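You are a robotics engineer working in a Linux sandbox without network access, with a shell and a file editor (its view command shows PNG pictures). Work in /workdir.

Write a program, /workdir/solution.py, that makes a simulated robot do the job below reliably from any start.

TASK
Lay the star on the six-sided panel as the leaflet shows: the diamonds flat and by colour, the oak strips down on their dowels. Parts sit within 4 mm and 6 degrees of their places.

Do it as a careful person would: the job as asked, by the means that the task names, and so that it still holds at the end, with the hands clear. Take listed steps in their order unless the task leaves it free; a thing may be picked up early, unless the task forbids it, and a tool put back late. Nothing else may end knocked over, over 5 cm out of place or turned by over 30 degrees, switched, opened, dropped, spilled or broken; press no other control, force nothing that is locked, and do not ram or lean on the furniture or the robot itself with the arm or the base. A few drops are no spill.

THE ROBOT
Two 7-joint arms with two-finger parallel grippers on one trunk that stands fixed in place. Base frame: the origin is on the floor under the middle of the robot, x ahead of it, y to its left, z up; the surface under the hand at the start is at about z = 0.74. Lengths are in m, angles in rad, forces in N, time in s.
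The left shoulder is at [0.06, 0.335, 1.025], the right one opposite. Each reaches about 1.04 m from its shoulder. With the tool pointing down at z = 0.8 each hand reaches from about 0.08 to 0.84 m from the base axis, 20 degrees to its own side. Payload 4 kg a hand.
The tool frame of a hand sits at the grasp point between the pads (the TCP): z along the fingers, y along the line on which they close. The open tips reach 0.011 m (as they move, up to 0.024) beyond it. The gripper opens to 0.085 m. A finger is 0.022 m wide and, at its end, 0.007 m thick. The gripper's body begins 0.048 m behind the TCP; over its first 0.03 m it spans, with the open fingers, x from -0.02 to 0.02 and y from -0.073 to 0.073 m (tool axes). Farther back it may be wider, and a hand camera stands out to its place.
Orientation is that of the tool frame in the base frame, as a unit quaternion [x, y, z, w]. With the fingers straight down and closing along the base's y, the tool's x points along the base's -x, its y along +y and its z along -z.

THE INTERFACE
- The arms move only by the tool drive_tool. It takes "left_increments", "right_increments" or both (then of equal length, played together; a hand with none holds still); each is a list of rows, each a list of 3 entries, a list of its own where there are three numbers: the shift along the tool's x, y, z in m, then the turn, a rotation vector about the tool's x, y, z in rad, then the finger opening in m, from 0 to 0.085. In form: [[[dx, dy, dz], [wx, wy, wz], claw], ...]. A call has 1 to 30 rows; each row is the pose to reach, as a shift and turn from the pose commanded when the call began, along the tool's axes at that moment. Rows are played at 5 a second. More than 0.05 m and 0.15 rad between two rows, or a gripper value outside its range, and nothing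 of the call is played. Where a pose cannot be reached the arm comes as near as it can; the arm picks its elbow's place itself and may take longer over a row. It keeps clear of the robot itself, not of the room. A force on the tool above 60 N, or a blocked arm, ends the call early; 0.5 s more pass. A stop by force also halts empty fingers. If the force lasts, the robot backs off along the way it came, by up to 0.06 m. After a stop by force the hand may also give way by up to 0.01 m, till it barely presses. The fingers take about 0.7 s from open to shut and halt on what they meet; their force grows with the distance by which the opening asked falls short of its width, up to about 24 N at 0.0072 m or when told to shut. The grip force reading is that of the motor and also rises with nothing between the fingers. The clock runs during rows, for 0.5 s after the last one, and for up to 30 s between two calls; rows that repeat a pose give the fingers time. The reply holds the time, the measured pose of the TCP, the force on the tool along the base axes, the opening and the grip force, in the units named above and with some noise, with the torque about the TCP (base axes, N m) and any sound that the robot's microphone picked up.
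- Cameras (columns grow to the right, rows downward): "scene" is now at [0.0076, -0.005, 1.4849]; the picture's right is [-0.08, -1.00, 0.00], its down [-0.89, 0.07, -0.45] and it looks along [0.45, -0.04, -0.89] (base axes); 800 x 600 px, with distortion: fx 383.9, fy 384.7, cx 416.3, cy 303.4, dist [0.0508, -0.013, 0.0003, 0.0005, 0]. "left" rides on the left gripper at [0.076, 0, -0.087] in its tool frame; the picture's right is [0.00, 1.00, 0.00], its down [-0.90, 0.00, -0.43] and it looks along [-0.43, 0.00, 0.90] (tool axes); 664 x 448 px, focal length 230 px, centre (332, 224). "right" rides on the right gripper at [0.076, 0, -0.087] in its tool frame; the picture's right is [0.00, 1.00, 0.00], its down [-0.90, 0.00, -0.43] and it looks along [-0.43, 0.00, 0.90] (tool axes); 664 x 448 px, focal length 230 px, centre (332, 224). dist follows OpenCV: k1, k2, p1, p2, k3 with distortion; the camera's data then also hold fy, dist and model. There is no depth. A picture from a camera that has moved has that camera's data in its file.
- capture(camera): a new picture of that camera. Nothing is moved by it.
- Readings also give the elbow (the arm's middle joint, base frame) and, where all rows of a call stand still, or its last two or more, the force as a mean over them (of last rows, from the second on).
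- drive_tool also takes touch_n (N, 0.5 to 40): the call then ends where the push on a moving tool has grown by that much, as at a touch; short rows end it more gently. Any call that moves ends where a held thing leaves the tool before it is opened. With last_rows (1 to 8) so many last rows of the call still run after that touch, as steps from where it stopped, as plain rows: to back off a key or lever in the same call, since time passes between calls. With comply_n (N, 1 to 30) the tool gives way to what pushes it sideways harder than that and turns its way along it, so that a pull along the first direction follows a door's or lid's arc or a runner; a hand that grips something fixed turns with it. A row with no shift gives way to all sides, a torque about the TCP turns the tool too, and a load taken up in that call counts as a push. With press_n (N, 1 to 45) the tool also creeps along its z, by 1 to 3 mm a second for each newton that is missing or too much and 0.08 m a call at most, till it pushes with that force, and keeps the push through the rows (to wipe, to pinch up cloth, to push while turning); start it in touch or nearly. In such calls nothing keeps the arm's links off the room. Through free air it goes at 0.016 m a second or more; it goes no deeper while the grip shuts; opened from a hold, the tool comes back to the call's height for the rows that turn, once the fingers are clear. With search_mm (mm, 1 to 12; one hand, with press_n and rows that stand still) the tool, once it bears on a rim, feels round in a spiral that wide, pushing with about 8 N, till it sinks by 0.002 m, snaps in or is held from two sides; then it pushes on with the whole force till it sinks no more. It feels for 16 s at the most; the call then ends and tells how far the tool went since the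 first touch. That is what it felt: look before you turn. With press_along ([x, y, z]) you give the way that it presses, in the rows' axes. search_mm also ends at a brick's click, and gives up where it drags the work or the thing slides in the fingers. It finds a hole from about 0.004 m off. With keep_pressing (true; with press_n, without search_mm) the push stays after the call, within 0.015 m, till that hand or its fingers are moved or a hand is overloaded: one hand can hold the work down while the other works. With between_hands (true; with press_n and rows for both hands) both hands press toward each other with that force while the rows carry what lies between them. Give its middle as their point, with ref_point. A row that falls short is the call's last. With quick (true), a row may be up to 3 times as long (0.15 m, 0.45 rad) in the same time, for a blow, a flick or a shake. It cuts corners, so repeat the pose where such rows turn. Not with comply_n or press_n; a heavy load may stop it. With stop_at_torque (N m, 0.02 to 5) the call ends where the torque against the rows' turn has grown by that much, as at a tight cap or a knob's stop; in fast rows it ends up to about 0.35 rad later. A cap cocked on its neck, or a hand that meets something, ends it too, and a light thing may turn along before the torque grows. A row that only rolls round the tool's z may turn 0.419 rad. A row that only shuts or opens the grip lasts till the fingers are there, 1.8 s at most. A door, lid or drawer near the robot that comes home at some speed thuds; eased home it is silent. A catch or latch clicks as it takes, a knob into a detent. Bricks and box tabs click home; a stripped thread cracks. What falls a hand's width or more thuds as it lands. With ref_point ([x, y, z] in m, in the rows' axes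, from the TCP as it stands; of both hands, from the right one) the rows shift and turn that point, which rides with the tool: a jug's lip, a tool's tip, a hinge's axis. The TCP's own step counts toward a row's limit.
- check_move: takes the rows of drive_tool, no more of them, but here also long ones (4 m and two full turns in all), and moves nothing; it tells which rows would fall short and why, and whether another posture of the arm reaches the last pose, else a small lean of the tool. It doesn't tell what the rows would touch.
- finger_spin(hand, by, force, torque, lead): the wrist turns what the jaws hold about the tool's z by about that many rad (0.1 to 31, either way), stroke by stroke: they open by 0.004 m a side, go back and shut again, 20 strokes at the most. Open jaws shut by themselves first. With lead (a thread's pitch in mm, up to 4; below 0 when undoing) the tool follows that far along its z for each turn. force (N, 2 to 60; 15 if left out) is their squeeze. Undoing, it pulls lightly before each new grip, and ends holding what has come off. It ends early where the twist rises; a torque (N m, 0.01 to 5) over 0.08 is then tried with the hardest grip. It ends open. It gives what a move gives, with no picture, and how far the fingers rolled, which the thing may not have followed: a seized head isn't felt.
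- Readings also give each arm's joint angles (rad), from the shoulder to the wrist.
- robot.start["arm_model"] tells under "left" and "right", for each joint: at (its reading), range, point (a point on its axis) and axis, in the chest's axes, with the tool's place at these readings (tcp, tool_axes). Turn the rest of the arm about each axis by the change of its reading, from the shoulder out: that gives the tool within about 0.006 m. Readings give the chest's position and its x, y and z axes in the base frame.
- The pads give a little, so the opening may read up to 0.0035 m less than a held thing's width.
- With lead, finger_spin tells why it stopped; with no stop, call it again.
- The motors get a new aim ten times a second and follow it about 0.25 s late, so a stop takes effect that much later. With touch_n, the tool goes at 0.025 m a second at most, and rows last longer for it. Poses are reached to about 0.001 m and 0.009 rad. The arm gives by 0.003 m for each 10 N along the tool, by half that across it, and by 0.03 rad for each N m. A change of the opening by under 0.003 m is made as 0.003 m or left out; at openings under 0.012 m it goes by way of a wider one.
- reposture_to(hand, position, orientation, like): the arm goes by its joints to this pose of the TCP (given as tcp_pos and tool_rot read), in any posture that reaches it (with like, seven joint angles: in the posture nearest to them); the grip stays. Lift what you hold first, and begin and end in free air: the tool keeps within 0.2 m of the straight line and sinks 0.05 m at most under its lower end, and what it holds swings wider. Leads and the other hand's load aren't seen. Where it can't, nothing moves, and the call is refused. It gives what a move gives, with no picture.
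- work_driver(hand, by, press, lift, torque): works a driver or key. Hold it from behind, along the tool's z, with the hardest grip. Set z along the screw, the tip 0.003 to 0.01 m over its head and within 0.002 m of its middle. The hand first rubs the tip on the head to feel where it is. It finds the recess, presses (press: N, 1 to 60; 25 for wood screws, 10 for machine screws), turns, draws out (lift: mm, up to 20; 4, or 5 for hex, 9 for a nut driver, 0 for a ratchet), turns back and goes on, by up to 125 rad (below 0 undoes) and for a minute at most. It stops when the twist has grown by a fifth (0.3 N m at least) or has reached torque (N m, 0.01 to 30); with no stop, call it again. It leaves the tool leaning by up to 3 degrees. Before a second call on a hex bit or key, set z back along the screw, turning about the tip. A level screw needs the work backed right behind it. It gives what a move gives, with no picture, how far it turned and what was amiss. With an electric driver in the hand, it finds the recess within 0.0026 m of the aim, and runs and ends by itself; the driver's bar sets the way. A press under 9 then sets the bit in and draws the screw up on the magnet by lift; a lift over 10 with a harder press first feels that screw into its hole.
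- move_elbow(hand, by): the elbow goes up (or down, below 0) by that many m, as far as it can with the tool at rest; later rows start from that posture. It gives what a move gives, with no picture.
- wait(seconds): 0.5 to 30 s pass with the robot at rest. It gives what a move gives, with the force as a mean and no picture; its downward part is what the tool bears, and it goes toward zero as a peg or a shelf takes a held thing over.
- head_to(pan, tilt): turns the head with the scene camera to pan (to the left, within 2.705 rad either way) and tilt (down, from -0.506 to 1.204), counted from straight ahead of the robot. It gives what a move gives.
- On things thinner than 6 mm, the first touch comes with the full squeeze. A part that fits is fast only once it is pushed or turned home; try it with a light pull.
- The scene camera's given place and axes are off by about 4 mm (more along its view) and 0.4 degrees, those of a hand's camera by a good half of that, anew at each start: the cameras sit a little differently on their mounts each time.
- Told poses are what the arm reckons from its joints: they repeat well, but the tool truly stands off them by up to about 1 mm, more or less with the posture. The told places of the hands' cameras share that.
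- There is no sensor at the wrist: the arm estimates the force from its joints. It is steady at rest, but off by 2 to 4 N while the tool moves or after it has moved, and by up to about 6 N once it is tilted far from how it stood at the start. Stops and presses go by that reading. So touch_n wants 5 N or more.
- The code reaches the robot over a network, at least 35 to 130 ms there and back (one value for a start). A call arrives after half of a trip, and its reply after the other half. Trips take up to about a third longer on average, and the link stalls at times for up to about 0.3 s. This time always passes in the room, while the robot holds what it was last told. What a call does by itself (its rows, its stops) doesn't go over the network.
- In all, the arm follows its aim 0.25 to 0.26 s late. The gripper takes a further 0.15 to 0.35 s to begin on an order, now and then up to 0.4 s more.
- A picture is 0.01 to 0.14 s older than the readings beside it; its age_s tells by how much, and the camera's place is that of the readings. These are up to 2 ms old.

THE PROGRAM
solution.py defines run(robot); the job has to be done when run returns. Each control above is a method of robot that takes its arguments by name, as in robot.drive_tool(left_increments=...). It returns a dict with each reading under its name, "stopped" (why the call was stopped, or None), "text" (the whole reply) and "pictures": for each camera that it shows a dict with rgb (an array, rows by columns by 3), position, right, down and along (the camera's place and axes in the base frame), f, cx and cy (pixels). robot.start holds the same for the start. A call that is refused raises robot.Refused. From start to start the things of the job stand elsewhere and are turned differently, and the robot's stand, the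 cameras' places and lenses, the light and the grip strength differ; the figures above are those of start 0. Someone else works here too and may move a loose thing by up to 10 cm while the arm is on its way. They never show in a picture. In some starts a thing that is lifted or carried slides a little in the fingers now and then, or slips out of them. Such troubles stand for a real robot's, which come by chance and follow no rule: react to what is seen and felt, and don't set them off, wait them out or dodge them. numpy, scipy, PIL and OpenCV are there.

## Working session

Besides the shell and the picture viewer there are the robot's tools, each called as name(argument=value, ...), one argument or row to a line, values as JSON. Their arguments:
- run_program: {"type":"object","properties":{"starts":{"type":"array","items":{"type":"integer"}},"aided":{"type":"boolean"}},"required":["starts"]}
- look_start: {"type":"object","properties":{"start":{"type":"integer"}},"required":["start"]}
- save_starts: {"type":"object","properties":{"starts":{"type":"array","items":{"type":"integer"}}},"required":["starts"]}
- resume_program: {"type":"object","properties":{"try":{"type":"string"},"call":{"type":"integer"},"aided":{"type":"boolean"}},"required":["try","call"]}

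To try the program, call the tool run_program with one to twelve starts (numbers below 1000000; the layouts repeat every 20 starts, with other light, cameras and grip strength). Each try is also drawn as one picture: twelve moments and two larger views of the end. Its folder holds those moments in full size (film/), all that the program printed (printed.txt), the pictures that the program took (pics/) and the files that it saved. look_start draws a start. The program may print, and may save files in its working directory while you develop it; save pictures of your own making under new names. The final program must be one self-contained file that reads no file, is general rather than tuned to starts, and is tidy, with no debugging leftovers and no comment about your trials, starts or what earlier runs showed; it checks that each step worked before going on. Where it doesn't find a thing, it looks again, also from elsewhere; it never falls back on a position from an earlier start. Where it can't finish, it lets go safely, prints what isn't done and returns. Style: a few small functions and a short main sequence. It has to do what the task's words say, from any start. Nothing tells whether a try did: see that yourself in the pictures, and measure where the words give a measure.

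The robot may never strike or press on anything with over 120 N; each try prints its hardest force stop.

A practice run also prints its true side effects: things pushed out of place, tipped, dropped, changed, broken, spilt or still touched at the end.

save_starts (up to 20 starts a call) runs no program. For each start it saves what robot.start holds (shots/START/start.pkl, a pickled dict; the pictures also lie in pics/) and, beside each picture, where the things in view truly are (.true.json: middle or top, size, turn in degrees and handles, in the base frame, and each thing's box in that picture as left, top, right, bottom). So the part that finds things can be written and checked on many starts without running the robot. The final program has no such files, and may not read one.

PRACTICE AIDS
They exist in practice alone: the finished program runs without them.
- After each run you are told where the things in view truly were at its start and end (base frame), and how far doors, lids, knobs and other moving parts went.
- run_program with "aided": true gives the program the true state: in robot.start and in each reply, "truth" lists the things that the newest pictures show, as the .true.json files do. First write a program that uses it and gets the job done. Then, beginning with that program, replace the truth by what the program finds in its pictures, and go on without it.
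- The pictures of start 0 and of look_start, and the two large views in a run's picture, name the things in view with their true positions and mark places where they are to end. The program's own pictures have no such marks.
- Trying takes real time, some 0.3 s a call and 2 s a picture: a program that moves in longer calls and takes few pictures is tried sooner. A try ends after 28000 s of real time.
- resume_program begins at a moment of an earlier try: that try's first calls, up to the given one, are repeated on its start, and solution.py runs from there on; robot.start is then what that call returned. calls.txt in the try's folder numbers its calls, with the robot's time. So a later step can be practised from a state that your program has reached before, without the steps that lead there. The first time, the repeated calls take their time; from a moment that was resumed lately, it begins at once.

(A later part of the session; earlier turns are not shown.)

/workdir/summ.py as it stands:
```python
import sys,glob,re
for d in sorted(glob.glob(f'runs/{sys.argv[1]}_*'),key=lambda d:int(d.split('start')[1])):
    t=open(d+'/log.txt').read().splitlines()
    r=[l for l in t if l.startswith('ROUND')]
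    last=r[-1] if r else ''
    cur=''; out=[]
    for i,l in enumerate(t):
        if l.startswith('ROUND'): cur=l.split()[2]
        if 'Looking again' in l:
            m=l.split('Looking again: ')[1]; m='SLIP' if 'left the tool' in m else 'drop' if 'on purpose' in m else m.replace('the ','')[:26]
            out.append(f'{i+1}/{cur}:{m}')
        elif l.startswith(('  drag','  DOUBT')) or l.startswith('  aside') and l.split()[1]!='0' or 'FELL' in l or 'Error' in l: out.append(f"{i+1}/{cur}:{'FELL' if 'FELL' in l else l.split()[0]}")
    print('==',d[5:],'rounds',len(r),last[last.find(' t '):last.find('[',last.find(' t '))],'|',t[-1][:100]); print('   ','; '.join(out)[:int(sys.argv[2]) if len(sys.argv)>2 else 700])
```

run_program(
  starts=[117,118,139,31,121,122,123,125,127,129,130,131],
)

```text
start 117: the program ran to its end; ended at 1209 s after 635 calls; force stops 0; side effects: none; picture: runs/034_start117/film.png
truly, at the start (base frame, m): oak edge strip middle [0.668, -0.264, 0.757], turned 92.0 degrees; oak edge strip middle [0.722, 0.068, 0.748], turned 93.0 degrees; oak edge strip middle [0.667, -0.433, 0.757], turned -90.0 degrees; oak edge strip middle [0.676, 0.239, 0.757], turned -89.0 degrees; oak edge strip middle [0.622, -0.363, 0.757], turned -90.0 degrees; oak edge strip middle [0.622, 0.207, 0.757], turned -90.0 degrees; teal diamond middle [0.541, -0.257, 0.757], turned 65.0 degrees; orange diamond middle [0.435, 0.212, 0.757], turned 1.0 degrees; blue diamond middle [0.538, 0.293, 0.757], turned -11.0 degrees; teal diamond middle [0.435, -0.463, 0.757], turned 2.0 degrees; orange diamond middle [0.43, 0.14, 0.757], turned -9.0 degrees; blue diamond middle [0.54, -0.368, 0.757], turned 3.0 degrees; cream diamond middle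 [0.4, -0.259, 0.757], turned -37.0 degrees; cream diamond middle [0.435, -0.368, 0.757], turned 4.0 degrees; cream diamond middle [0.435, 0.307, 0.757], turned -2.0 degrees; cream diamond middle [0.54, 0.117, 0.757], turned 5.0 degrees
truly, at the end (base frame, m): oak edge strip middle [0.493, -0.156, 0.769], turned 150.0 degrees; oak edge strip middle [0.448, -0.077, 0.769], turned 90.0 degrees; oak edge strip middle [0.585, -0.156, 0.769], turned -150.0 degrees; oak edge strip middle [0.493, 0.003, 0.769], turned 30.0 degrees; oak edge strip middle [0.631, -0.076, 0.769], turned -90.0 degrees; oak edge strip middle [0.585, 0.003, 0.769], turned -31.0 degrees; teal diamond middle [0.498, -0.076, 0.769], turned 0.0 degrees; orange diamond middle [0.561, -0.041, 0.769], turned 60.0 degrees; blue diamond middle [0.561, -0.112, 0.769], turned -60.0 degrees; teal diamond middle [0.582, -0.077, 0.769], turned 0.0 degrees; orange diamond middle [0.519, -0.112, 0.769], turned 59.0 degrees; blue diamond middle [0.519, -0.04, 0.769], turned -59.0 degrees; cream diamond middle [0.602, -0.04, 0.769], turned -60.0 degrees; cream diamond middle [0.477, -0.111, 0.769], turned 120.0 degrees; cream diamond middle [0.602, -0.113, 0.769], turned 60.0 degrees; cream diamond middle [0.477, -0.041, 0.769], turned 60.0 degrees
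The star is laid.

start 118: the program ran to its end; ended at 1024 s after 543 calls; force stops 0; side effects: none; picture: runs/034_start118/film.png
truly, at the start (base frame, m): oak edge strip middle [0.661, -0.318, 0.755], turned 126.0 degrees; oak edge strip middle [0.632, 0.048, 0.757], turned 89.0 degrees; oak edge strip middle [0.649, -0.467, 0.757], turned -50.0 degrees; oak edge strip middle [0.614, 0.261, 0.757], turned 166.0 degrees; oak edge strip middle [0.572, -0.413, 0.757], turned -90.0 degrees; oak edge strip middle [0.572, 0.157, 0.757], turned -90.0 degrees; teal diamond middle [0.49, -0.323, 0.757], turned -6.0 degrees; orange diamond middle [0.363, 0.161, 0.757], turned 17.0 degrees; blue diamond middle [0.486, 0.273, 0.757], turned -45.0 degrees; teal diamond middle [0.384, -0.555, 0.757], turned -120.0 degrees; orange diamond middle [0.342, 0.03, 0.757], turned 2.0 degrees; blue diamond middle [0.49, -0.418, 0.757], turned 3.0 degrees; cream diamond middle [0.394, -0.315, 0.757], turned -95.0 degrees; cream diamond middle [0.385, -0.418, 0.757], turned 4.0 degrees; cream diamond middle [0.385, 0.257, 0.757], turned -2.0 degrees; cream diamond middle [0.49, 0.067, 0.757], turned 5.0 degrees
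truly, at the end (base frame, m): oak edge strip middle [0.534, -0.209, 0.769], turned -150.0 degrees; oak edge strip middle [0.396, -0.129, 0.769], turned 90.0 degrees; oak edge strip middle [0.442, -0.208, 0.769], turned 150.0 degrees; oak edge strip middle [0.443, -0.05, 0.769], turned 30.0 degrees; oak edge strip middle [0.58, -0.13, 0.769], turned -90.0 degrees; oak edge strip middle [0.535, -0.05, 0.769], turned -31.0 degrees; teal diamond middle [0.447, -0.129, 0.769], turned 0.0 degrees; orange diamond middle [0.509, -0.093, 0.769], turned 59.0 degrees; blue diamond middle [0.509, -0.166, 0.769], turned -60.0 degrees; teal diamond middle [0.531, -0.13, 0.769], turned 179.0 degrees; orange diamond middle [0.468, -0.166, 0.769], turned 59.0 degrees; blue diamond middle [0.468, -0.093, 0.769], turned -61.0 degrees; cream diamond middle [0.55, -0.166, 0.769], turned -120.0 degrees; cream diamond middle [0.55, -0.093, 0.769], turned -61.0 degrees; cream diamond middle [0.489, -0.057, 0.769], turned 0.0 degrees; cream diamond middle [0.426, -0.165, 0.769], turned -60.0 degrees
The star is laid.

start 139: the program ran to its end; ended at 1103 s after 604 calls; force stops 0; side effects: none; picture: runs/034_start139/film.png
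truly, at the start (base frame, m): oak edge strip middle [0.659, -0.12, 0.755], turned -61.0 degrees; oak edge strip middle [0.649, 0.207, 0.757], turned 86.0 degrees; oak edge strip middle [0.617, -0.333, 0.757], turned -90.0 degrees; oak edge strip middle [0.644, 0.415, 0.757], turned -40.0 degrees; oak edge strip middle [0.572, -0.263, 0.757], turned -90.0 degrees; oak edge strip middle [0.572, 0.307, 0.757], turned -90.0 degrees; teal diamond middle [0.508, -0.165, 0.757], turned 65.0 degrees; orange diamond middle [0.385, 0.312, 0.757], turned 1.0 degrees; blue diamond middle [0.487, 0.435, 0.757], turned -126.0 degrees; teal diamond middle [0.37, -0.389, 0.757], turned 152.0 degrees; orange diamond middle [0.351, 0.201, 0.757], turned 102.0 degrees; blue diamond middle [0.49, -0.268, 0.757], turned 3.0 degrees; cream diamond middle [0.375, -0.131, 0.757], turned 0.0 degrees; cream diamond middle [0.366, -0.26, 0.757], turned 7.0 degrees; cream diamond middle [0.37, 0.448, 0.757], turned -15.0 degrees; cream diamond middle [0.44, 0.2, 0.757], turned 118.0 degrees
truly, at the end (base frame, m): oak edge strip middle [0.396, 0.021, 0.769], turned 90.0 degrees; oak edge strip middle [0.442, 0.101, 0.769], turned 30.0 degrees; oak edge strip middle [0.534, -0.057, 0.769], turned -150.0 degrees; oak edge strip middle [0.442, -0.057, 0.769], turned 151.0 degrees; oak edge strip middle [0.579, 0.023, 0.769], turned -90.0 degrees; oak edge strip middle [0.533, 0.102, 0.769], turned -30.0 degrees; teal diamond middle [0.447, 0.022, 0.769], turned 0.0 degrees; orange diamond middle [0.467, -0.014, 0.769], turned 60.0 degrees; blue diamond middle [0.509, -0.012, 0.769], turned -60.0 degrees; teal diamond middle [0.53, 0.024, 0.769], turned -180.0 degrees; orange diamond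 middle [0.509, 0.059, 0.769], turned 60.0 degrees; blue diamond middle [0.467, 0.059, 0.769], turned -59.0 degrees; cream diamond middle [0.551, -0.012, 0.769], turned 60.0 degrees; cream diamond middle [0.55, 0.06, 0.769], turned -60.0 degrees; cream diamond middle [0.488, 0.095, 0.769], turned 0.0 degrees; cream diamond middle [0.489, -0.05, 0.769], turned -180.0 degrees
The star is laid.

start 31: the program ran to its end; ended at 1275 s after 622 calls; force stops 0; side effects: none; picture: runs/034_start31/film.png
truly, at the start (base frame, m): oak edge strip middle [0.617, -0.343, 0.757], turned -90.0 degrees; oak edge strip middle [0.667, 0.036, 0.748], turned 88.0 degrees; oak edge strip middle [0.663, -0.482, 0.755], turned -179.0 degrees; oak edge strip middle [0.617, 0.227, 0.757], turned -90.0 degrees; oak edge strip middle [0.572, -0.413, 0.757], turned -90.0 degrees; oak edge strip middle [0.572, 0.157, 0.757], turned -90.0 degrees; teal diamond middle [0.523, -0.303, 0.757], turned -160.0 degrees; orange diamond middle [0.385, 0.162, 0.757], turned 1.0 degrees; blue diamond middle [0.506, 0.29, 0.757], turned 111.0 degrees; teal diamond middle [0.379, -0.555, 0.757], turned -86.0 degrees; orange diamond middle [0.313, 0.017, 0.755], turned -92.0 degrees; blue diamond middle [0.49, -0.418, 0.757], turned 3.0 degrees; cream diamond middle [0.348, -0.306, 0.757], turned -68.0 degrees; cream diamond middle [0.342, -0.419, 0.757], turned -112.0 degrees; cream diamond middle [0.365, 0.274, 0.757], turned -134.0 degrees; cream diamond middle [0.49, 0.067, 0.757], turned 5.0 degrees
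truly, at the end (base frame, m): oak edge strip middle [0.58, -0.129, 0.769], turned -90.0 degrees; oak edge strip middle [0.397, -0.129, 0.769], turned 90.0 degrees; oak edge strip middle [0.535, -0.208, 0.769], turned -150.0 degrees; oak edge strip middle [0.442, -0.05, 0.769], turned 30.0 degrees; oak edge strip middle [0.443, -0.208, 0.769], turned 150.0 degrees; oak edge strip middle [0.534, -0.049, 0.769], turned -30.0 degrees; teal diamond middle [0.449, -0.128, 0.769], turned 180.0 degrees; orange diamond middle [0.51, -0.093, 0.769], turned 61.0 degrees; blue diamond middle [0.51, -0.166, 0.769], turned 121.0 degrees; teal diamond middle [0.53, -0.129, 0.769], turned 0.0 degrees; orange diamond middle [0.468, -0.166, 0.769], turned -119.0 degrees; blue diamond middle [0.468, -0.092, 0.769], turned -60.0 degrees; cream diamond middle [0.551, -0.092, 0.769], turned -60.0 degrees; cream diamond middle [0.552, -0.165, 0.769], turned -120.0 degrees; cream diamond middle [0.49, -0.057, 0.769], turned -180.0 degrees; cream diamond middle [0.426, -0.092, 0.769], turned 60.0 degrees
The star is laid.

start 121: the program ran to its end; ended at 1038 s after 571 calls; force stops 0; side effects: none; picture: runs/034_start121/film.png
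truly, at the start (base frame, m): oak edge strip middle [0.758, -0.186, 0.756], turned -178.0 degrees; oak edge strip middle [0.737, 0.303, 0.757], turned 50.0 degrees; oak edge strip middle [0.717, -0.283, 0.757], turned -90.0 degrees; oak edge strip middle [0.76, 0.454, 0.755], turned -112.0 degrees; oak edge strip middle [0.672, -0.213, 0.757], turned -90.0 degrees; oak edge strip middle [0.672, 0.357, 0.757], turned -90.0 degrees; teal diamond middle [0.601, -0.141, 0.757], turned 8.0 degrees; orange diamond middle [0.459, 0.372, 0.757], turned 10.0 degrees; blue diamond middle [0.648, 0.472, 0.757], turned 42.0 degrees; teal diamond middle [0.473, -0.337, 0.757], turned -169.0 degrees; orange diamond middle [0.485, 0.267, 0.757], turned -4.0 degrees; blue diamond middle [0.59, -0.218, 0.757], turned 3.0 degrees; cream diamond middle [0.485, -0.123, 0.757], turned -3.0 degrees; cream diamond middle [0.444, -0.224, 0.757], turned 166.0 degrees; cream diamond middle [0.504, 0.459, 0.757], turned -10.0 degrees; cream diamond middle [0.62, 0.255, 0.757], turned -82.0 degrees
truly, at the end (base frame, m): oak edge strip middle [0.496, 0.072, 0.769], turned 90.0 degrees; oak edge strip middle [0.634, 0.152, 0.769], turned -30.0 degrees; oak edge strip middle [0.542, -0.007, 0.769], turned 150.0 degrees; oak edge strip middle [0.542, 0.152, 0.769], turned 30.0 degrees; oak edge strip middle [0.634, -0.007, 0.769], turned -150.0 degrees; oak edge strip middle [0.679, 0.072, 0.769], turned -90.0 degrees; teal diamond middle [0.63, 0.073, 0.769], turned 0.0 degrees; orange diamond middle [0.61, 0.109, 0.769], turned 60.0 degrees; blue diamond middle [0.568, 0.108, 0.769], turned 120.0 degrees; teal diamond middle [0.547, 0.073, 0.769], turned -180.0 degrees; orange diamond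 middle [0.567, 0.036, 0.769], turned 60.0 degrees; blue diamond middle [0.61, 0.038, 0.769], turned -60.0 degrees; cream diamond middle [0.589, 0.144, 0.769], turned 0.0 degrees; cream diamond middle [0.651, 0.037, 0.769], turned -120.0 degrees; cream diamond middle [0.651, 0.109, 0.769], turned -60.0 degrees; cream diamond middle [0.525, 0.037, 0.769], turned -60.0 degrees
The star is laid.

start 122: the program ran to its end; ended at 1262 s after 652 calls; force stops 0; side effects: none; picture: runs/034_start122/film.png
truly, at the start (base frame, m): oak edge strip middle [0.672, -0.256, 0.757], turned 160.0 degrees; oak edge strip middle [0.695, 0.114, 0.757], turned 116.0 degrees; oak edge strip middle [0.699, -0.419, 0.757], turned 48.0 degrees; oak edge strip middle [0.713, 0.309, 0.755], turned -119.0 degrees; oak edge strip middle [0.622, -0.363, 0.757], turned -90.0 degrees; oak edge strip middle [0.622, 0.207, 0.757], turned -90.0 degrees; teal diamond middle [0.54, -0.252, 0.757], turned 69.0 degrees; orange diamond middle [0.435, 0.212, 0.757], turned 1.0 degrees; blue diamond middle [0.557, 0.313, 0.757], turned -9.0 degrees; teal diamond middle [0.373, -0.507, 0.757], turned -48.0 degrees; orange diamond middle [0.419, 0.13, 0.757], turned -170.0 degrees; blue diamond middle [0.54, -0.368, 0.757], turned 3.0 degrees; cream diamond middle [0.374, -0.202, 0.757], turned -69.0 degrees; cream diamond middle [0.393, -0.341, 0.757], turned -177.0 degrees; cream diamond middle [0.439, 0.354, 0.757], turned -106.0 degrees; cream diamond middle [0.54, 0.117, 0.757], turned 5.0 degrees
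truly, at the end (base frame, m): oak edge strip middle [0.583, -0.158, 0.769], turned -150.0 degrees; oak edge strip middle [0.446, -0.079, 0.769], turned 90.0 degrees; oak edge strip middle [0.492, -0.158, 0.769], turned 150.0 degrees; oak edge strip middle [0.492, 0.001, 0.769], turned 30.0 degrees; oak edge strip middle [0.629, -0.079, 0.769], turned -90.0 degrees; oak edge strip middle [0.584, 0.001, 0.769], turned -30.0 degrees; teal diamond middle [0.497, -0.08, 0.769], turned 0.0 degrees; orange diamond middle [0.518, -0.115, 0.769], turned -120.0 degrees; blue diamond middle [0.519, -0.043, 0.769], turned -60.0 degrees; teal diamond middle [0.58, -0.078, 0.769], turned 0.0 degrees; orange diamond middle [0.56, -0.042, 0.769], turned -120.0 degrees; blue diamond middle [0.56, -0.113, 0.769], turned -60.0 degrees; cream diamond middle [0.601, -0.115, 0.769], turned -120.0 degrees; cream diamond middle [0.601, -0.042, 0.769], turned 120.0 degrees; cream diamond middle [0.476, -0.115, 0.769], turned 120.0 degrees; cream diamond middle [0.475, -0.043, 0.769], turned 60.0 degrees
The star is laid.

start 123: the program ran to its end; ended at 1096 s after 587 calls; force stops 0; side effects: none; picture: runs/034_start123/film.png
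truly, at the start (base frame, m): oak edge strip middle [0.666, -0.046, 0.757], turned -93.0 degrees; oak edge strip middle [0.667, 0.287, 0.757], turned -90.0 degrees; oak edge strip middle [0.717, -0.273, 0.754], turned 41.0 degrees; oak edge strip middle [0.716, 0.475, 0.748], turned 100.0 degrees; oak edge strip middle [0.622, -0.213, 0.757], turned -90.0 degrees; oak edge strip middle [0.622, 0.357, 0.757], turned -90.0 degrees; teal diamond middle [0.543, -0.141, 0.757], turned 6.0 degrees; orange diamond middle [0.423, 0.388, 0.757], turned -65.0 degrees; blue diamond middle [0.553, 0.51, 0.755], turned 20.0 degrees; teal diamond middle [0.415, -0.335, 0.757], turned -88.0 degrees; orange diamond middle [0.435, 0.267, 0.757], turned -4.0 degrees; blue diamond middle [0.54, -0.218, 0.757], turned 3.0 degrees; cream diamond middle [0.366, -0.087, 0.756], turned 113.0 degrees; cream diamond middle [0.401, -0.202, 0.757], turned 34.0 degrees; cream diamond middle [0.361, 0.496, 0.754], turned 61.0 degrees; cream diamond middle [0.54, 0.267, 0.757], turned 5.0 degrees
truly, at the end (base frame, m): oak edge strip middle [0.446, 0.073, 0.769], turned 90.0 degrees; oak edge strip middle [0.583, -0.007, 0.769], turned -150.0 degrees; oak edge strip middle [0.491, -0.006, 0.769], turned 150.0 degrees; oak edge strip middle [0.492, 0.152, 0.769], turned 30.0 degrees; oak edge strip middle [0.629, 0.073, 0.769], turned -90.0 degrees; oak edge strip middle [0.584, 0.152, 0.769], turned -30.0 degrees; teal diamond middle [0.495, 0.073, 0.769], turned 0.0 degrees; orange diamond middle [0.559, 0.109, 0.769], turned -120.0 degrees; blue diamond middle [0.518, 0.108, 0.769], turned 120.0 degrees; teal diamond middle [0.58, 0.073, 0.769], turned 0.0 degrees; orange diamond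 middle [0.517, 0.036, 0.769], turned 60.0 degrees; blue diamond middle [0.559, 0.038, 0.769], turned -60.0 degrees; cream diamond middle [0.537, 0.145, 0.769], turned -180.0 degrees; cream diamond middle [0.601, 0.037, 0.769], turned 60.0 degrees; cream diamond middle [0.6, 0.109, 0.769], turned 120.0 degrees; cream diamond middle [0.475, 0.109, 0.769], turned 60.0 degrees
The star is laid.

start 125: the program ran to its end; ended at 1112 s after 586 calls; force stops 0; side effects: none; picture: runs/034_start125/film.png
truly, at the start (base frame, m): oak edge strip middle [0.667, -0.134, 0.748], turned 88.0 degrees; oak edge strip middle [0.669, 0.29, 0.748], turned 97.0 degrees; oak edge strip middle [0.662, -0.286, 0.755], turned -162.0 degrees; oak edge strip middle [0.628, 0.451, 0.757], turned 178.0 degrees; oak edge strip middle [0.572, -0.213, 0.757], turned -90.0 degrees; oak edge strip middle [0.572, 0.357, 0.757], turned -90.0 degrees; teal diamond middle [0.49, -0.123, 0.757], turned -6.0 degrees; orange diamond middle [0.385, 0.362, 0.757], turned 1.0 degrees; blue diamond middle [0.49, 0.457, 0.757], turned -5.0 degrees; teal diamond middle [0.379, -0.348, 0.757], turned 33.0 degrees; orange diamond middle [0.385, 0.267, 0.757], turned -4.0 degrees; blue diamond middle [0.49, -0.218, 0.757], turned 3.0 degrees; cream diamond middle [0.338, -0.117, 0.757], turned 85.0 degrees; cream diamond middle [0.353, -0.251, 0.757], turned 156.0 degrees; cream diamond middle [0.385, 0.457, 0.757], turned -2.0 degrees; cream diamond middle [0.49, 0.267, 0.757], turned 5.0 degrees
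truly, at the end (base frame, m): oak edge strip middle [0.442, -0.006, 0.769], turned 150.0 degrees; oak edge strip middle [0.396, 0.073, 0.769], turned 90.0 degrees; oak edge strip middle [0.533, -0.007, 0.769], turned -150.0 degrees; oak edge strip middle [0.442, 0.152, 0.769], turned 29.0 degrees; oak edge strip middle [0.58, 0.072, 0.769], turned -90.0 degrees; oak edge strip middle [0.534, 0.152, 0.769], turned -30.0 degrees; teal diamond middle [0.446, 0.073, 0.769], turned 0.0 degrees; orange diamond middle [0.509, 0.108, 0.769], turned 60.0 degrees; blue diamond middle [0.509, 0.036, 0.769], turned -60.0 degrees; teal diamond middle [0.53, 0.072, 0.769], turned 0.0 degrees; orange diamond middle [0.467, 0.037, 0.769], turned 60.0 degrees; blue diamond middle [0.467, 0.11, 0.769], turned -60.0 degrees; cream diamond middle [0.55, 0.037, 0.769], turned 60.0 degrees; cream diamond middle [0.551, 0.109, 0.769], turned 120.0 degrees; cream diamond middle [0.489, 0.145, 0.769], turned 0.0 degrees; cream diamond middle [0.425, 0.109, 0.769], turned 60.0 degrees
The star is laid.

start 127: the program ran to its end; ended at 1214 s after 635 calls; force stops 0; side effects: none; picture: runs/034_start127/film.png
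truly, at the start (base frame, m): oak edge strip middle [0.743, -0.219, 0.757], turned 127.0 degrees; oak edge strip middle [0.717, 0.137, 0.757], turned -90.0 degrees; oak edge strip middle [0.717, -0.433, 0.757], turned -90.0 degrees; oak edge strip middle [0.717, 0.277, 0.757], turned -90.0 degrees; oak edge strip middle [0.672, -0.363, 0.757], turned -90.0 degrees; oak edge strip middle [0.672, 0.207, 0.757], turned -90.0 degrees; teal diamond middle [0.602, -0.288, 0.757], turned 105.0 degrees; orange diamond middle [0.446, 0.221, 0.757], turned -51.0 degrees; blue diamond middle [0.616, 0.295, 0.757], turned -78.0 degrees; teal diamond middle [0.536, -0.511, 0.756], turned 64.0 degrees; orange diamond middle [0.412, 0.056, 0.755], turned -76.0 degrees; blue diamond middle [0.576, -0.398, 0.757], turned 82.0 degrees; cream diamond middle [0.505, -0.258, 0.757], turned -109.0 degrees; cream diamond middle [0.429, -0.366, 0.757], turned 139.0 degrees; cream diamond middle [0.485, 0.307, 0.757], turned -2.0 degrees; cream diamond middle [0.59, 0.117, 0.757], turned 5.0 degrees
truly, at the end (base frame, m): oak edge strip middle [0.542, -0.158, 0.769], turned 150.0 degrees; oak edge strip middle [0.496, -0.078, 0.769], turned 90.0 degrees; oak edge strip middle [0.633, -0.158, 0.769], turned -150.0 degrees; oak edge strip middle [0.542, 0.001, 0.769], turned 30.0 degrees; oak edge strip middle [0.679, -0.077, 0.769], turned -90.0 degrees; oak edge strip middle [0.634, 0.001, 0.769], turned -30.0 degrees; teal diamond middle [0.546, -0.078, 0.769], turned -180.0 degrees; orange diamond middle [0.61, -0.042, 0.769], turned -120.0 degrees; blue diamond middle [0.568, -0.043, 0.769], turned -60.0 degrees; teal diamond middle [0.63, -0.078, 0.769], turned 0.0 degrees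; orange diamond middle [0.568, -0.114, 0.769], turned -120.0 degrees; blue diamond middle [0.609, -0.113, 0.769], turned 120.0 degrees; cream diamond middle [0.651, -0.113, 0.769], turned -119.0 degrees; cream diamond middle [0.651, -0.042, 0.769], turned 120.0 degrees; cream diamond middle [0.589, -0.006, 0.769], turned 0.0 degrees; cream diamond middle [0.525, -0.042, 0.769], turned -120.0 degrees
The star is laid.

start 129: the program ran to its end; ended at 1003 s after 554 calls; force stops 0; side effects: none; picture: runs/034_start129/film.png
truly, at the start (base frame, m): oak edge strip middle [0.722, -0.101, 0.757], turned -98.0 degrees; oak edge strip middle [0.758, 0.188, 0.756], turned -126.0 degrees; oak edge strip middle [0.766, -0.298, 0.748], turned -87.0 degrees; oak edge strip middle [0.733, 0.42, 0.757], turned -95.0 degrees; oak edge strip middle [0.672, -0.263, 0.757], turned -90.0 degrees; oak edge strip middle [0.672, 0.307, 0.757], turned -90.0 degrees; teal diamond middle [0.646, -0.166, 0.757], turned 2.0 degrees; orange diamond middle [0.461, 0.344, 0.757], turned -70.0 degrees; blue diamond middle [0.615, 0.427, 0.757], turned -159.0 degrees; teal diamond middle [0.485, -0.363, 0.757], turned 2.0 degrees; orange diamond middle [0.485, 0.217, 0.757], turned -4.0 degrees; blue diamond middle [0.59, -0.268, 0.757], turned 3.0 degrees; cream diamond middle [0.468, -0.205, 0.757], turned 0.0 degrees; cream diamond middle [0.485, -0.268, 0.757], turned 4.0 degrees; cream diamond middle [0.439, 0.437, 0.757], turned -3.0 degrees; cream diamond middle [0.611, 0.206, 0.757], turned 82.0 degrees
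truly, at the end (base frame, m): oak edge strip middle [0.497, 0.022, 0.769], turned 90.0 degrees; oak edge strip middle [0.542, 0.102, 0.769], turned 30.0 degrees; oak edge strip middle [0.634, -0.057, 0.769], turned -150.0 degrees; oak edge strip middle [0.634, 0.102, 0.769], turned -30.0 degrees; oak edge strip middle [0.543, -0.057, 0.769], turned 150.0 degrees; oak edge strip middle [0.68, 0.023, 0.769], turned -90.0 degrees; teal diamond middle [0.547, 0.022, 0.769], turned 0.0 degrees; orange diamond middle [0.61, 0.059, 0.769], turned -120.0 degrees; blue diamond middle [0.568, 0.057, 0.769], turned -60.0 degrees; teal diamond middle [0.631, 0.023, 0.769], turned 0.0 degrees; orange diamond middle [0.568, -0.015, 0.769], turned 61.0 degrees; blue diamond middle [0.61, -0.013, 0.769], turned -60.0 degrees; cream diamond middle [0.651, -0.013, 0.769], turned 61.0 degrees; cream diamond middle [0.588, 0.094, 0.769], turned 0.0 degrees; cream diamond middle [0.651, 0.059, 0.769], turned -60.0 degrees; cream diamond middle [0.527, -0.014, 0.769], turned 121.0 degrees
The star is laid.

start 130: the program ran to its end; ended at 1063 s after 563 calls; force stops 0; side effects: none; picture: runs/034_start130/film.png
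truly, at the start (base frame, m): oak edge strip middle [0.643, -0.28, 0.757], turned -113.0 degrees; oak edge strip middle [0.614, 0.055, 0.757], turned -4.0 degrees; oak edge strip middle [0.669, -0.481, 0.754], turned 35.0 degrees; oak edge strip middle [0.66, 0.235, 0.754], turned 106.0 degrees; oak edge strip middle [0.572, -0.413, 0.757], turned -90.0 degrees; oak edge strip middle [0.569, 0.185, 0.757], turned 95.0 degrees; teal diamond middle [0.49, -0.323, 0.757], turned -6.0 degrees; orange diamond middle [0.385, 0.162, 0.757], turned 1.0 degrees; blue diamond middle [0.49, 0.291, 0.757], turned 85.0 degrees; teal diamond middle [0.389, -0.55, 0.757], turned 134.0 degrees; orange diamond middle [0.325, 0.072, 0.757], turned 88.0 degrees; blue diamond middle [0.498, -0.434, 0.757], turned 2.0 degrees; cream diamond middle [0.385, -0.323, 0.757], turned -3.0 degrees; cream diamond middle [0.365, -0.413, 0.757], turned -95.0 degrees; cream diamond middle [0.396, 0.297, 0.757], turned 66.0 degrees; cream diamond middle [0.451, 0.04, 0.757], turned -24.0 degrees
truly, at the end (base frame, m): oak edge strip middle [0.534, -0.209, 0.769], turned -150.0 degrees; oak edge strip middle [0.396, -0.13, 0.769], turned 89.0 degrees; oak edge strip middle [0.442, -0.209, 0.769], turned 150.0 degrees; oak edge strip middle [0.442, -0.05, 0.769], turned 30.0 degrees; oak edge strip middle [0.579, -0.129, 0.769], turned -90.0 degrees; oak edge strip middle [0.533, -0.05, 0.769], turned -30.0 degrees; teal diamond middle [0.446, -0.129, 0.769], turned 0.0 degrees; orange diamond middle [0.509, -0.094, 0.769], turned 60.0 degrees; blue diamond middle [0.509, -0.165, 0.769], turned 120.0 degrees; teal diamond middle [0.53, -0.129, 0.769], turned -180.0 degrees; orange diamond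 middle [0.467, -0.166, 0.769], turned 60.0 degrees; blue diamond middle [0.468, -0.093, 0.769], turned -59.0 degrees; cream diamond middle [0.551, -0.165, 0.769], turned 61.0 degrees; cream diamond middle [0.55, -0.093, 0.769], turned -60.0 degrees; cream diamond middle [0.489, -0.057, 0.769], turned 0.0 degrees; cream diamond middle [0.426, -0.093, 0.769], turned 60.0 degrees
The star is laid.

start 131: the program ran to its end; ended at 1043 s after 560 calls; force stops 0; side effects: none; picture: runs/034_start131/film.png
truly, at the start (base frame, m): oak edge strip middle [0.617, -0.343, 0.757], turned -90.0 degrees; oak edge strip middle [0.667, 0.036, 0.748], turned 88.0 degrees; oak edge strip middle [0.663, -0.483, 0.755], turned -179.0 degrees; oak edge strip middle [0.617, 0.227, 0.757], turned -90.0 degrees; oak edge strip middle [0.572, -0.413, 0.757], turned -90.0 degrees; oak edge strip middle [0.572, 0.157, 0.757], turned -90.0 degrees; teal diamond middle [0.523, -0.303, 0.757], turned -160.0 degrees; orange diamond middle [0.385, 0.162, 0.757], turned 1.0 degrees; blue diamond middle [0.506, 0.29, 0.757], turned 110.0 degrees; teal diamond middle [0.379, -0.555, 0.757], turned -86.0 degrees; orange diamond middle [0.313, 0.017, 0.755], turned -92.0 degrees; blue diamond middle [0.49, -0.418, 0.757], turned 3.0 degrees; cream diamond middle [0.348, -0.306, 0.757], turned -68.0 degrees; cream diamond middle [0.342, -0.419, 0.757], turned -112.0 degrees; cream diamond middle [0.365, 0.274, 0.757], turned -134.0 degrees; cream diamond middle [0.49, 0.067, 0.757], turned 5.0 degrees
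truly, at the end (base frame, m): oak edge strip middle [0.533, -0.207, 0.769], turned -150.0 degrees; oak edge strip middle [0.396, -0.128, 0.769], turned 89.0 degrees; oak edge strip middle [0.441, -0.207, 0.769], turned 149.0 degrees; oak edge strip middle [0.442, -0.049, 0.769], turned 30.0 degrees; oak edge strip middle [0.579, -0.128, 0.769], turned -90.0 degrees; oak edge strip middle [0.534, -0.049, 0.769], turned -31.0 degrees; teal diamond middle [0.446, -0.128, 0.769], turned 179.0 degrees; orange diamond middle [0.509, -0.093, 0.769], turned 60.0 degrees; blue diamond middle [0.509, -0.165, 0.769], turned 120.0 degrees; teal diamond middle [0.529, -0.129, 0.769], turned 0.0 degrees; orange diamond middle [0.468, -0.165, 0.769], turned -120.0 degrees; blue diamond middle [0.468, -0.091, 0.769], turned -61.0 degrees; cream diamond middle [0.55, -0.092, 0.769], turned -61.0 degrees; cream diamond middle [0.55, -0.165, 0.769], turned -120.0 degrees; cream diamond middle [0.489, -0.056, 0.769], turned 180.0 degrees; cream diamond middle [0.427, -0.165, 0.769], turned -60.0 degrees
The star is laid.
```

```bash
cd /workdir && ls && python3 summ.py 034 600 | head -80
```

```text
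base.pkl
build.sh
cmpc.pkl
cmpc.py
colours.py
cols.pkl
cols2.pkl
dbg.py
e1.py
e2.py
e3.py
e4.py
e5.py
e6.py
ed.py
empty.py
empty.txt
ends031.txt
ends032.txt
exp1.py
exp2.py
exp3.py
exp4.py
exp5.py
gain.pkl
gather.py
glare.pkl
glare.py
lib.py
lib0.py
lib_old.py
lone.py
m1.py
m2.py
m3.py
meas.pkl
mk16.py
mk_meas.py
o0.txt
o1.txt
old
panels.pkl
pics
pl2.py
plotc.py
runs
sheet.py
shots
solution.py
src
start0
stats.py
summ.py
t1.py
t10.py
t11.py
t117.py
t12.py
t13.py
t14.py
t15.py
t16.py
t17.py
t18.py
t19.py
t2.py
t20.py
t21.py
t22.py
t23.py
t24.py
t25.py
t26.py
t27.py
t28.py
t3.py
t4.py
t5.py
t6.py
t7.py
t8.py
t9.py
tilted.pkl
verify.py
x.npy
== 034_start31 rounds 27  t 1209.5 cpu 225  | The star is laid.
    162/4:part could not be made out; 177/4:part is not where it was; 329/9:FELL; 330/9:hand did not arrive; 354/9:what was seen belongs to p; 376/9:part could not be made out; 545/13:part is not where it was; 566/13:part is not where it was
== 034_start117 rounds 25  t 1142.5 cpu 146  | The star is laid.
    154/4:SLIP; 438/12:part is not where it was; 466/12:SLIP; 701/17:aside
== 034_start118 rounds 19  t 967.8 cpu 94  | The star is laid.
    
== 034_start121 rounds 21  t 984.3 cpu 107  | The star is laid.
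    171/5:fingers missed part
== 034_start122 rounds 27  t 1208.4 cpu 175  | The star is laid.
    196/6:SLIP; 297/8:SLIP; 313/8:part is not where it was; 443/11:part is not where it was; 535/13:SLIP; 552/13:DOUBT; 603/14:aside
== 034_start123 rounds 22  t 1039.5 cpu 134  | The star is laid.
    
== 034_start125 rounds 22  t 1045.5 cpu 118  | The star is laid.
    424/13:SLIP; 626/17:aside
== 034_start127 rounds 25  t 1153.3 cpu 177  | The star is laid.
    273/8:SLIP; 348/9:SLIP; 525/13:aside
== 034_start129 rounds 20  t 945.4 cpu 95  | The star is laid.
    52/0:fingers missed part
== 034_start130 rounds 21  t 1009.9 cpu 134  | The star is laid.
    273/9:part is not where it was
== 034_start131 rounds 20  t 992.2 cpu 120  | The star is laid.
    
== 034_start139 rounds 22  t 1041.5 cpu 120  | The star is laid.
    229/7:part is not down
```

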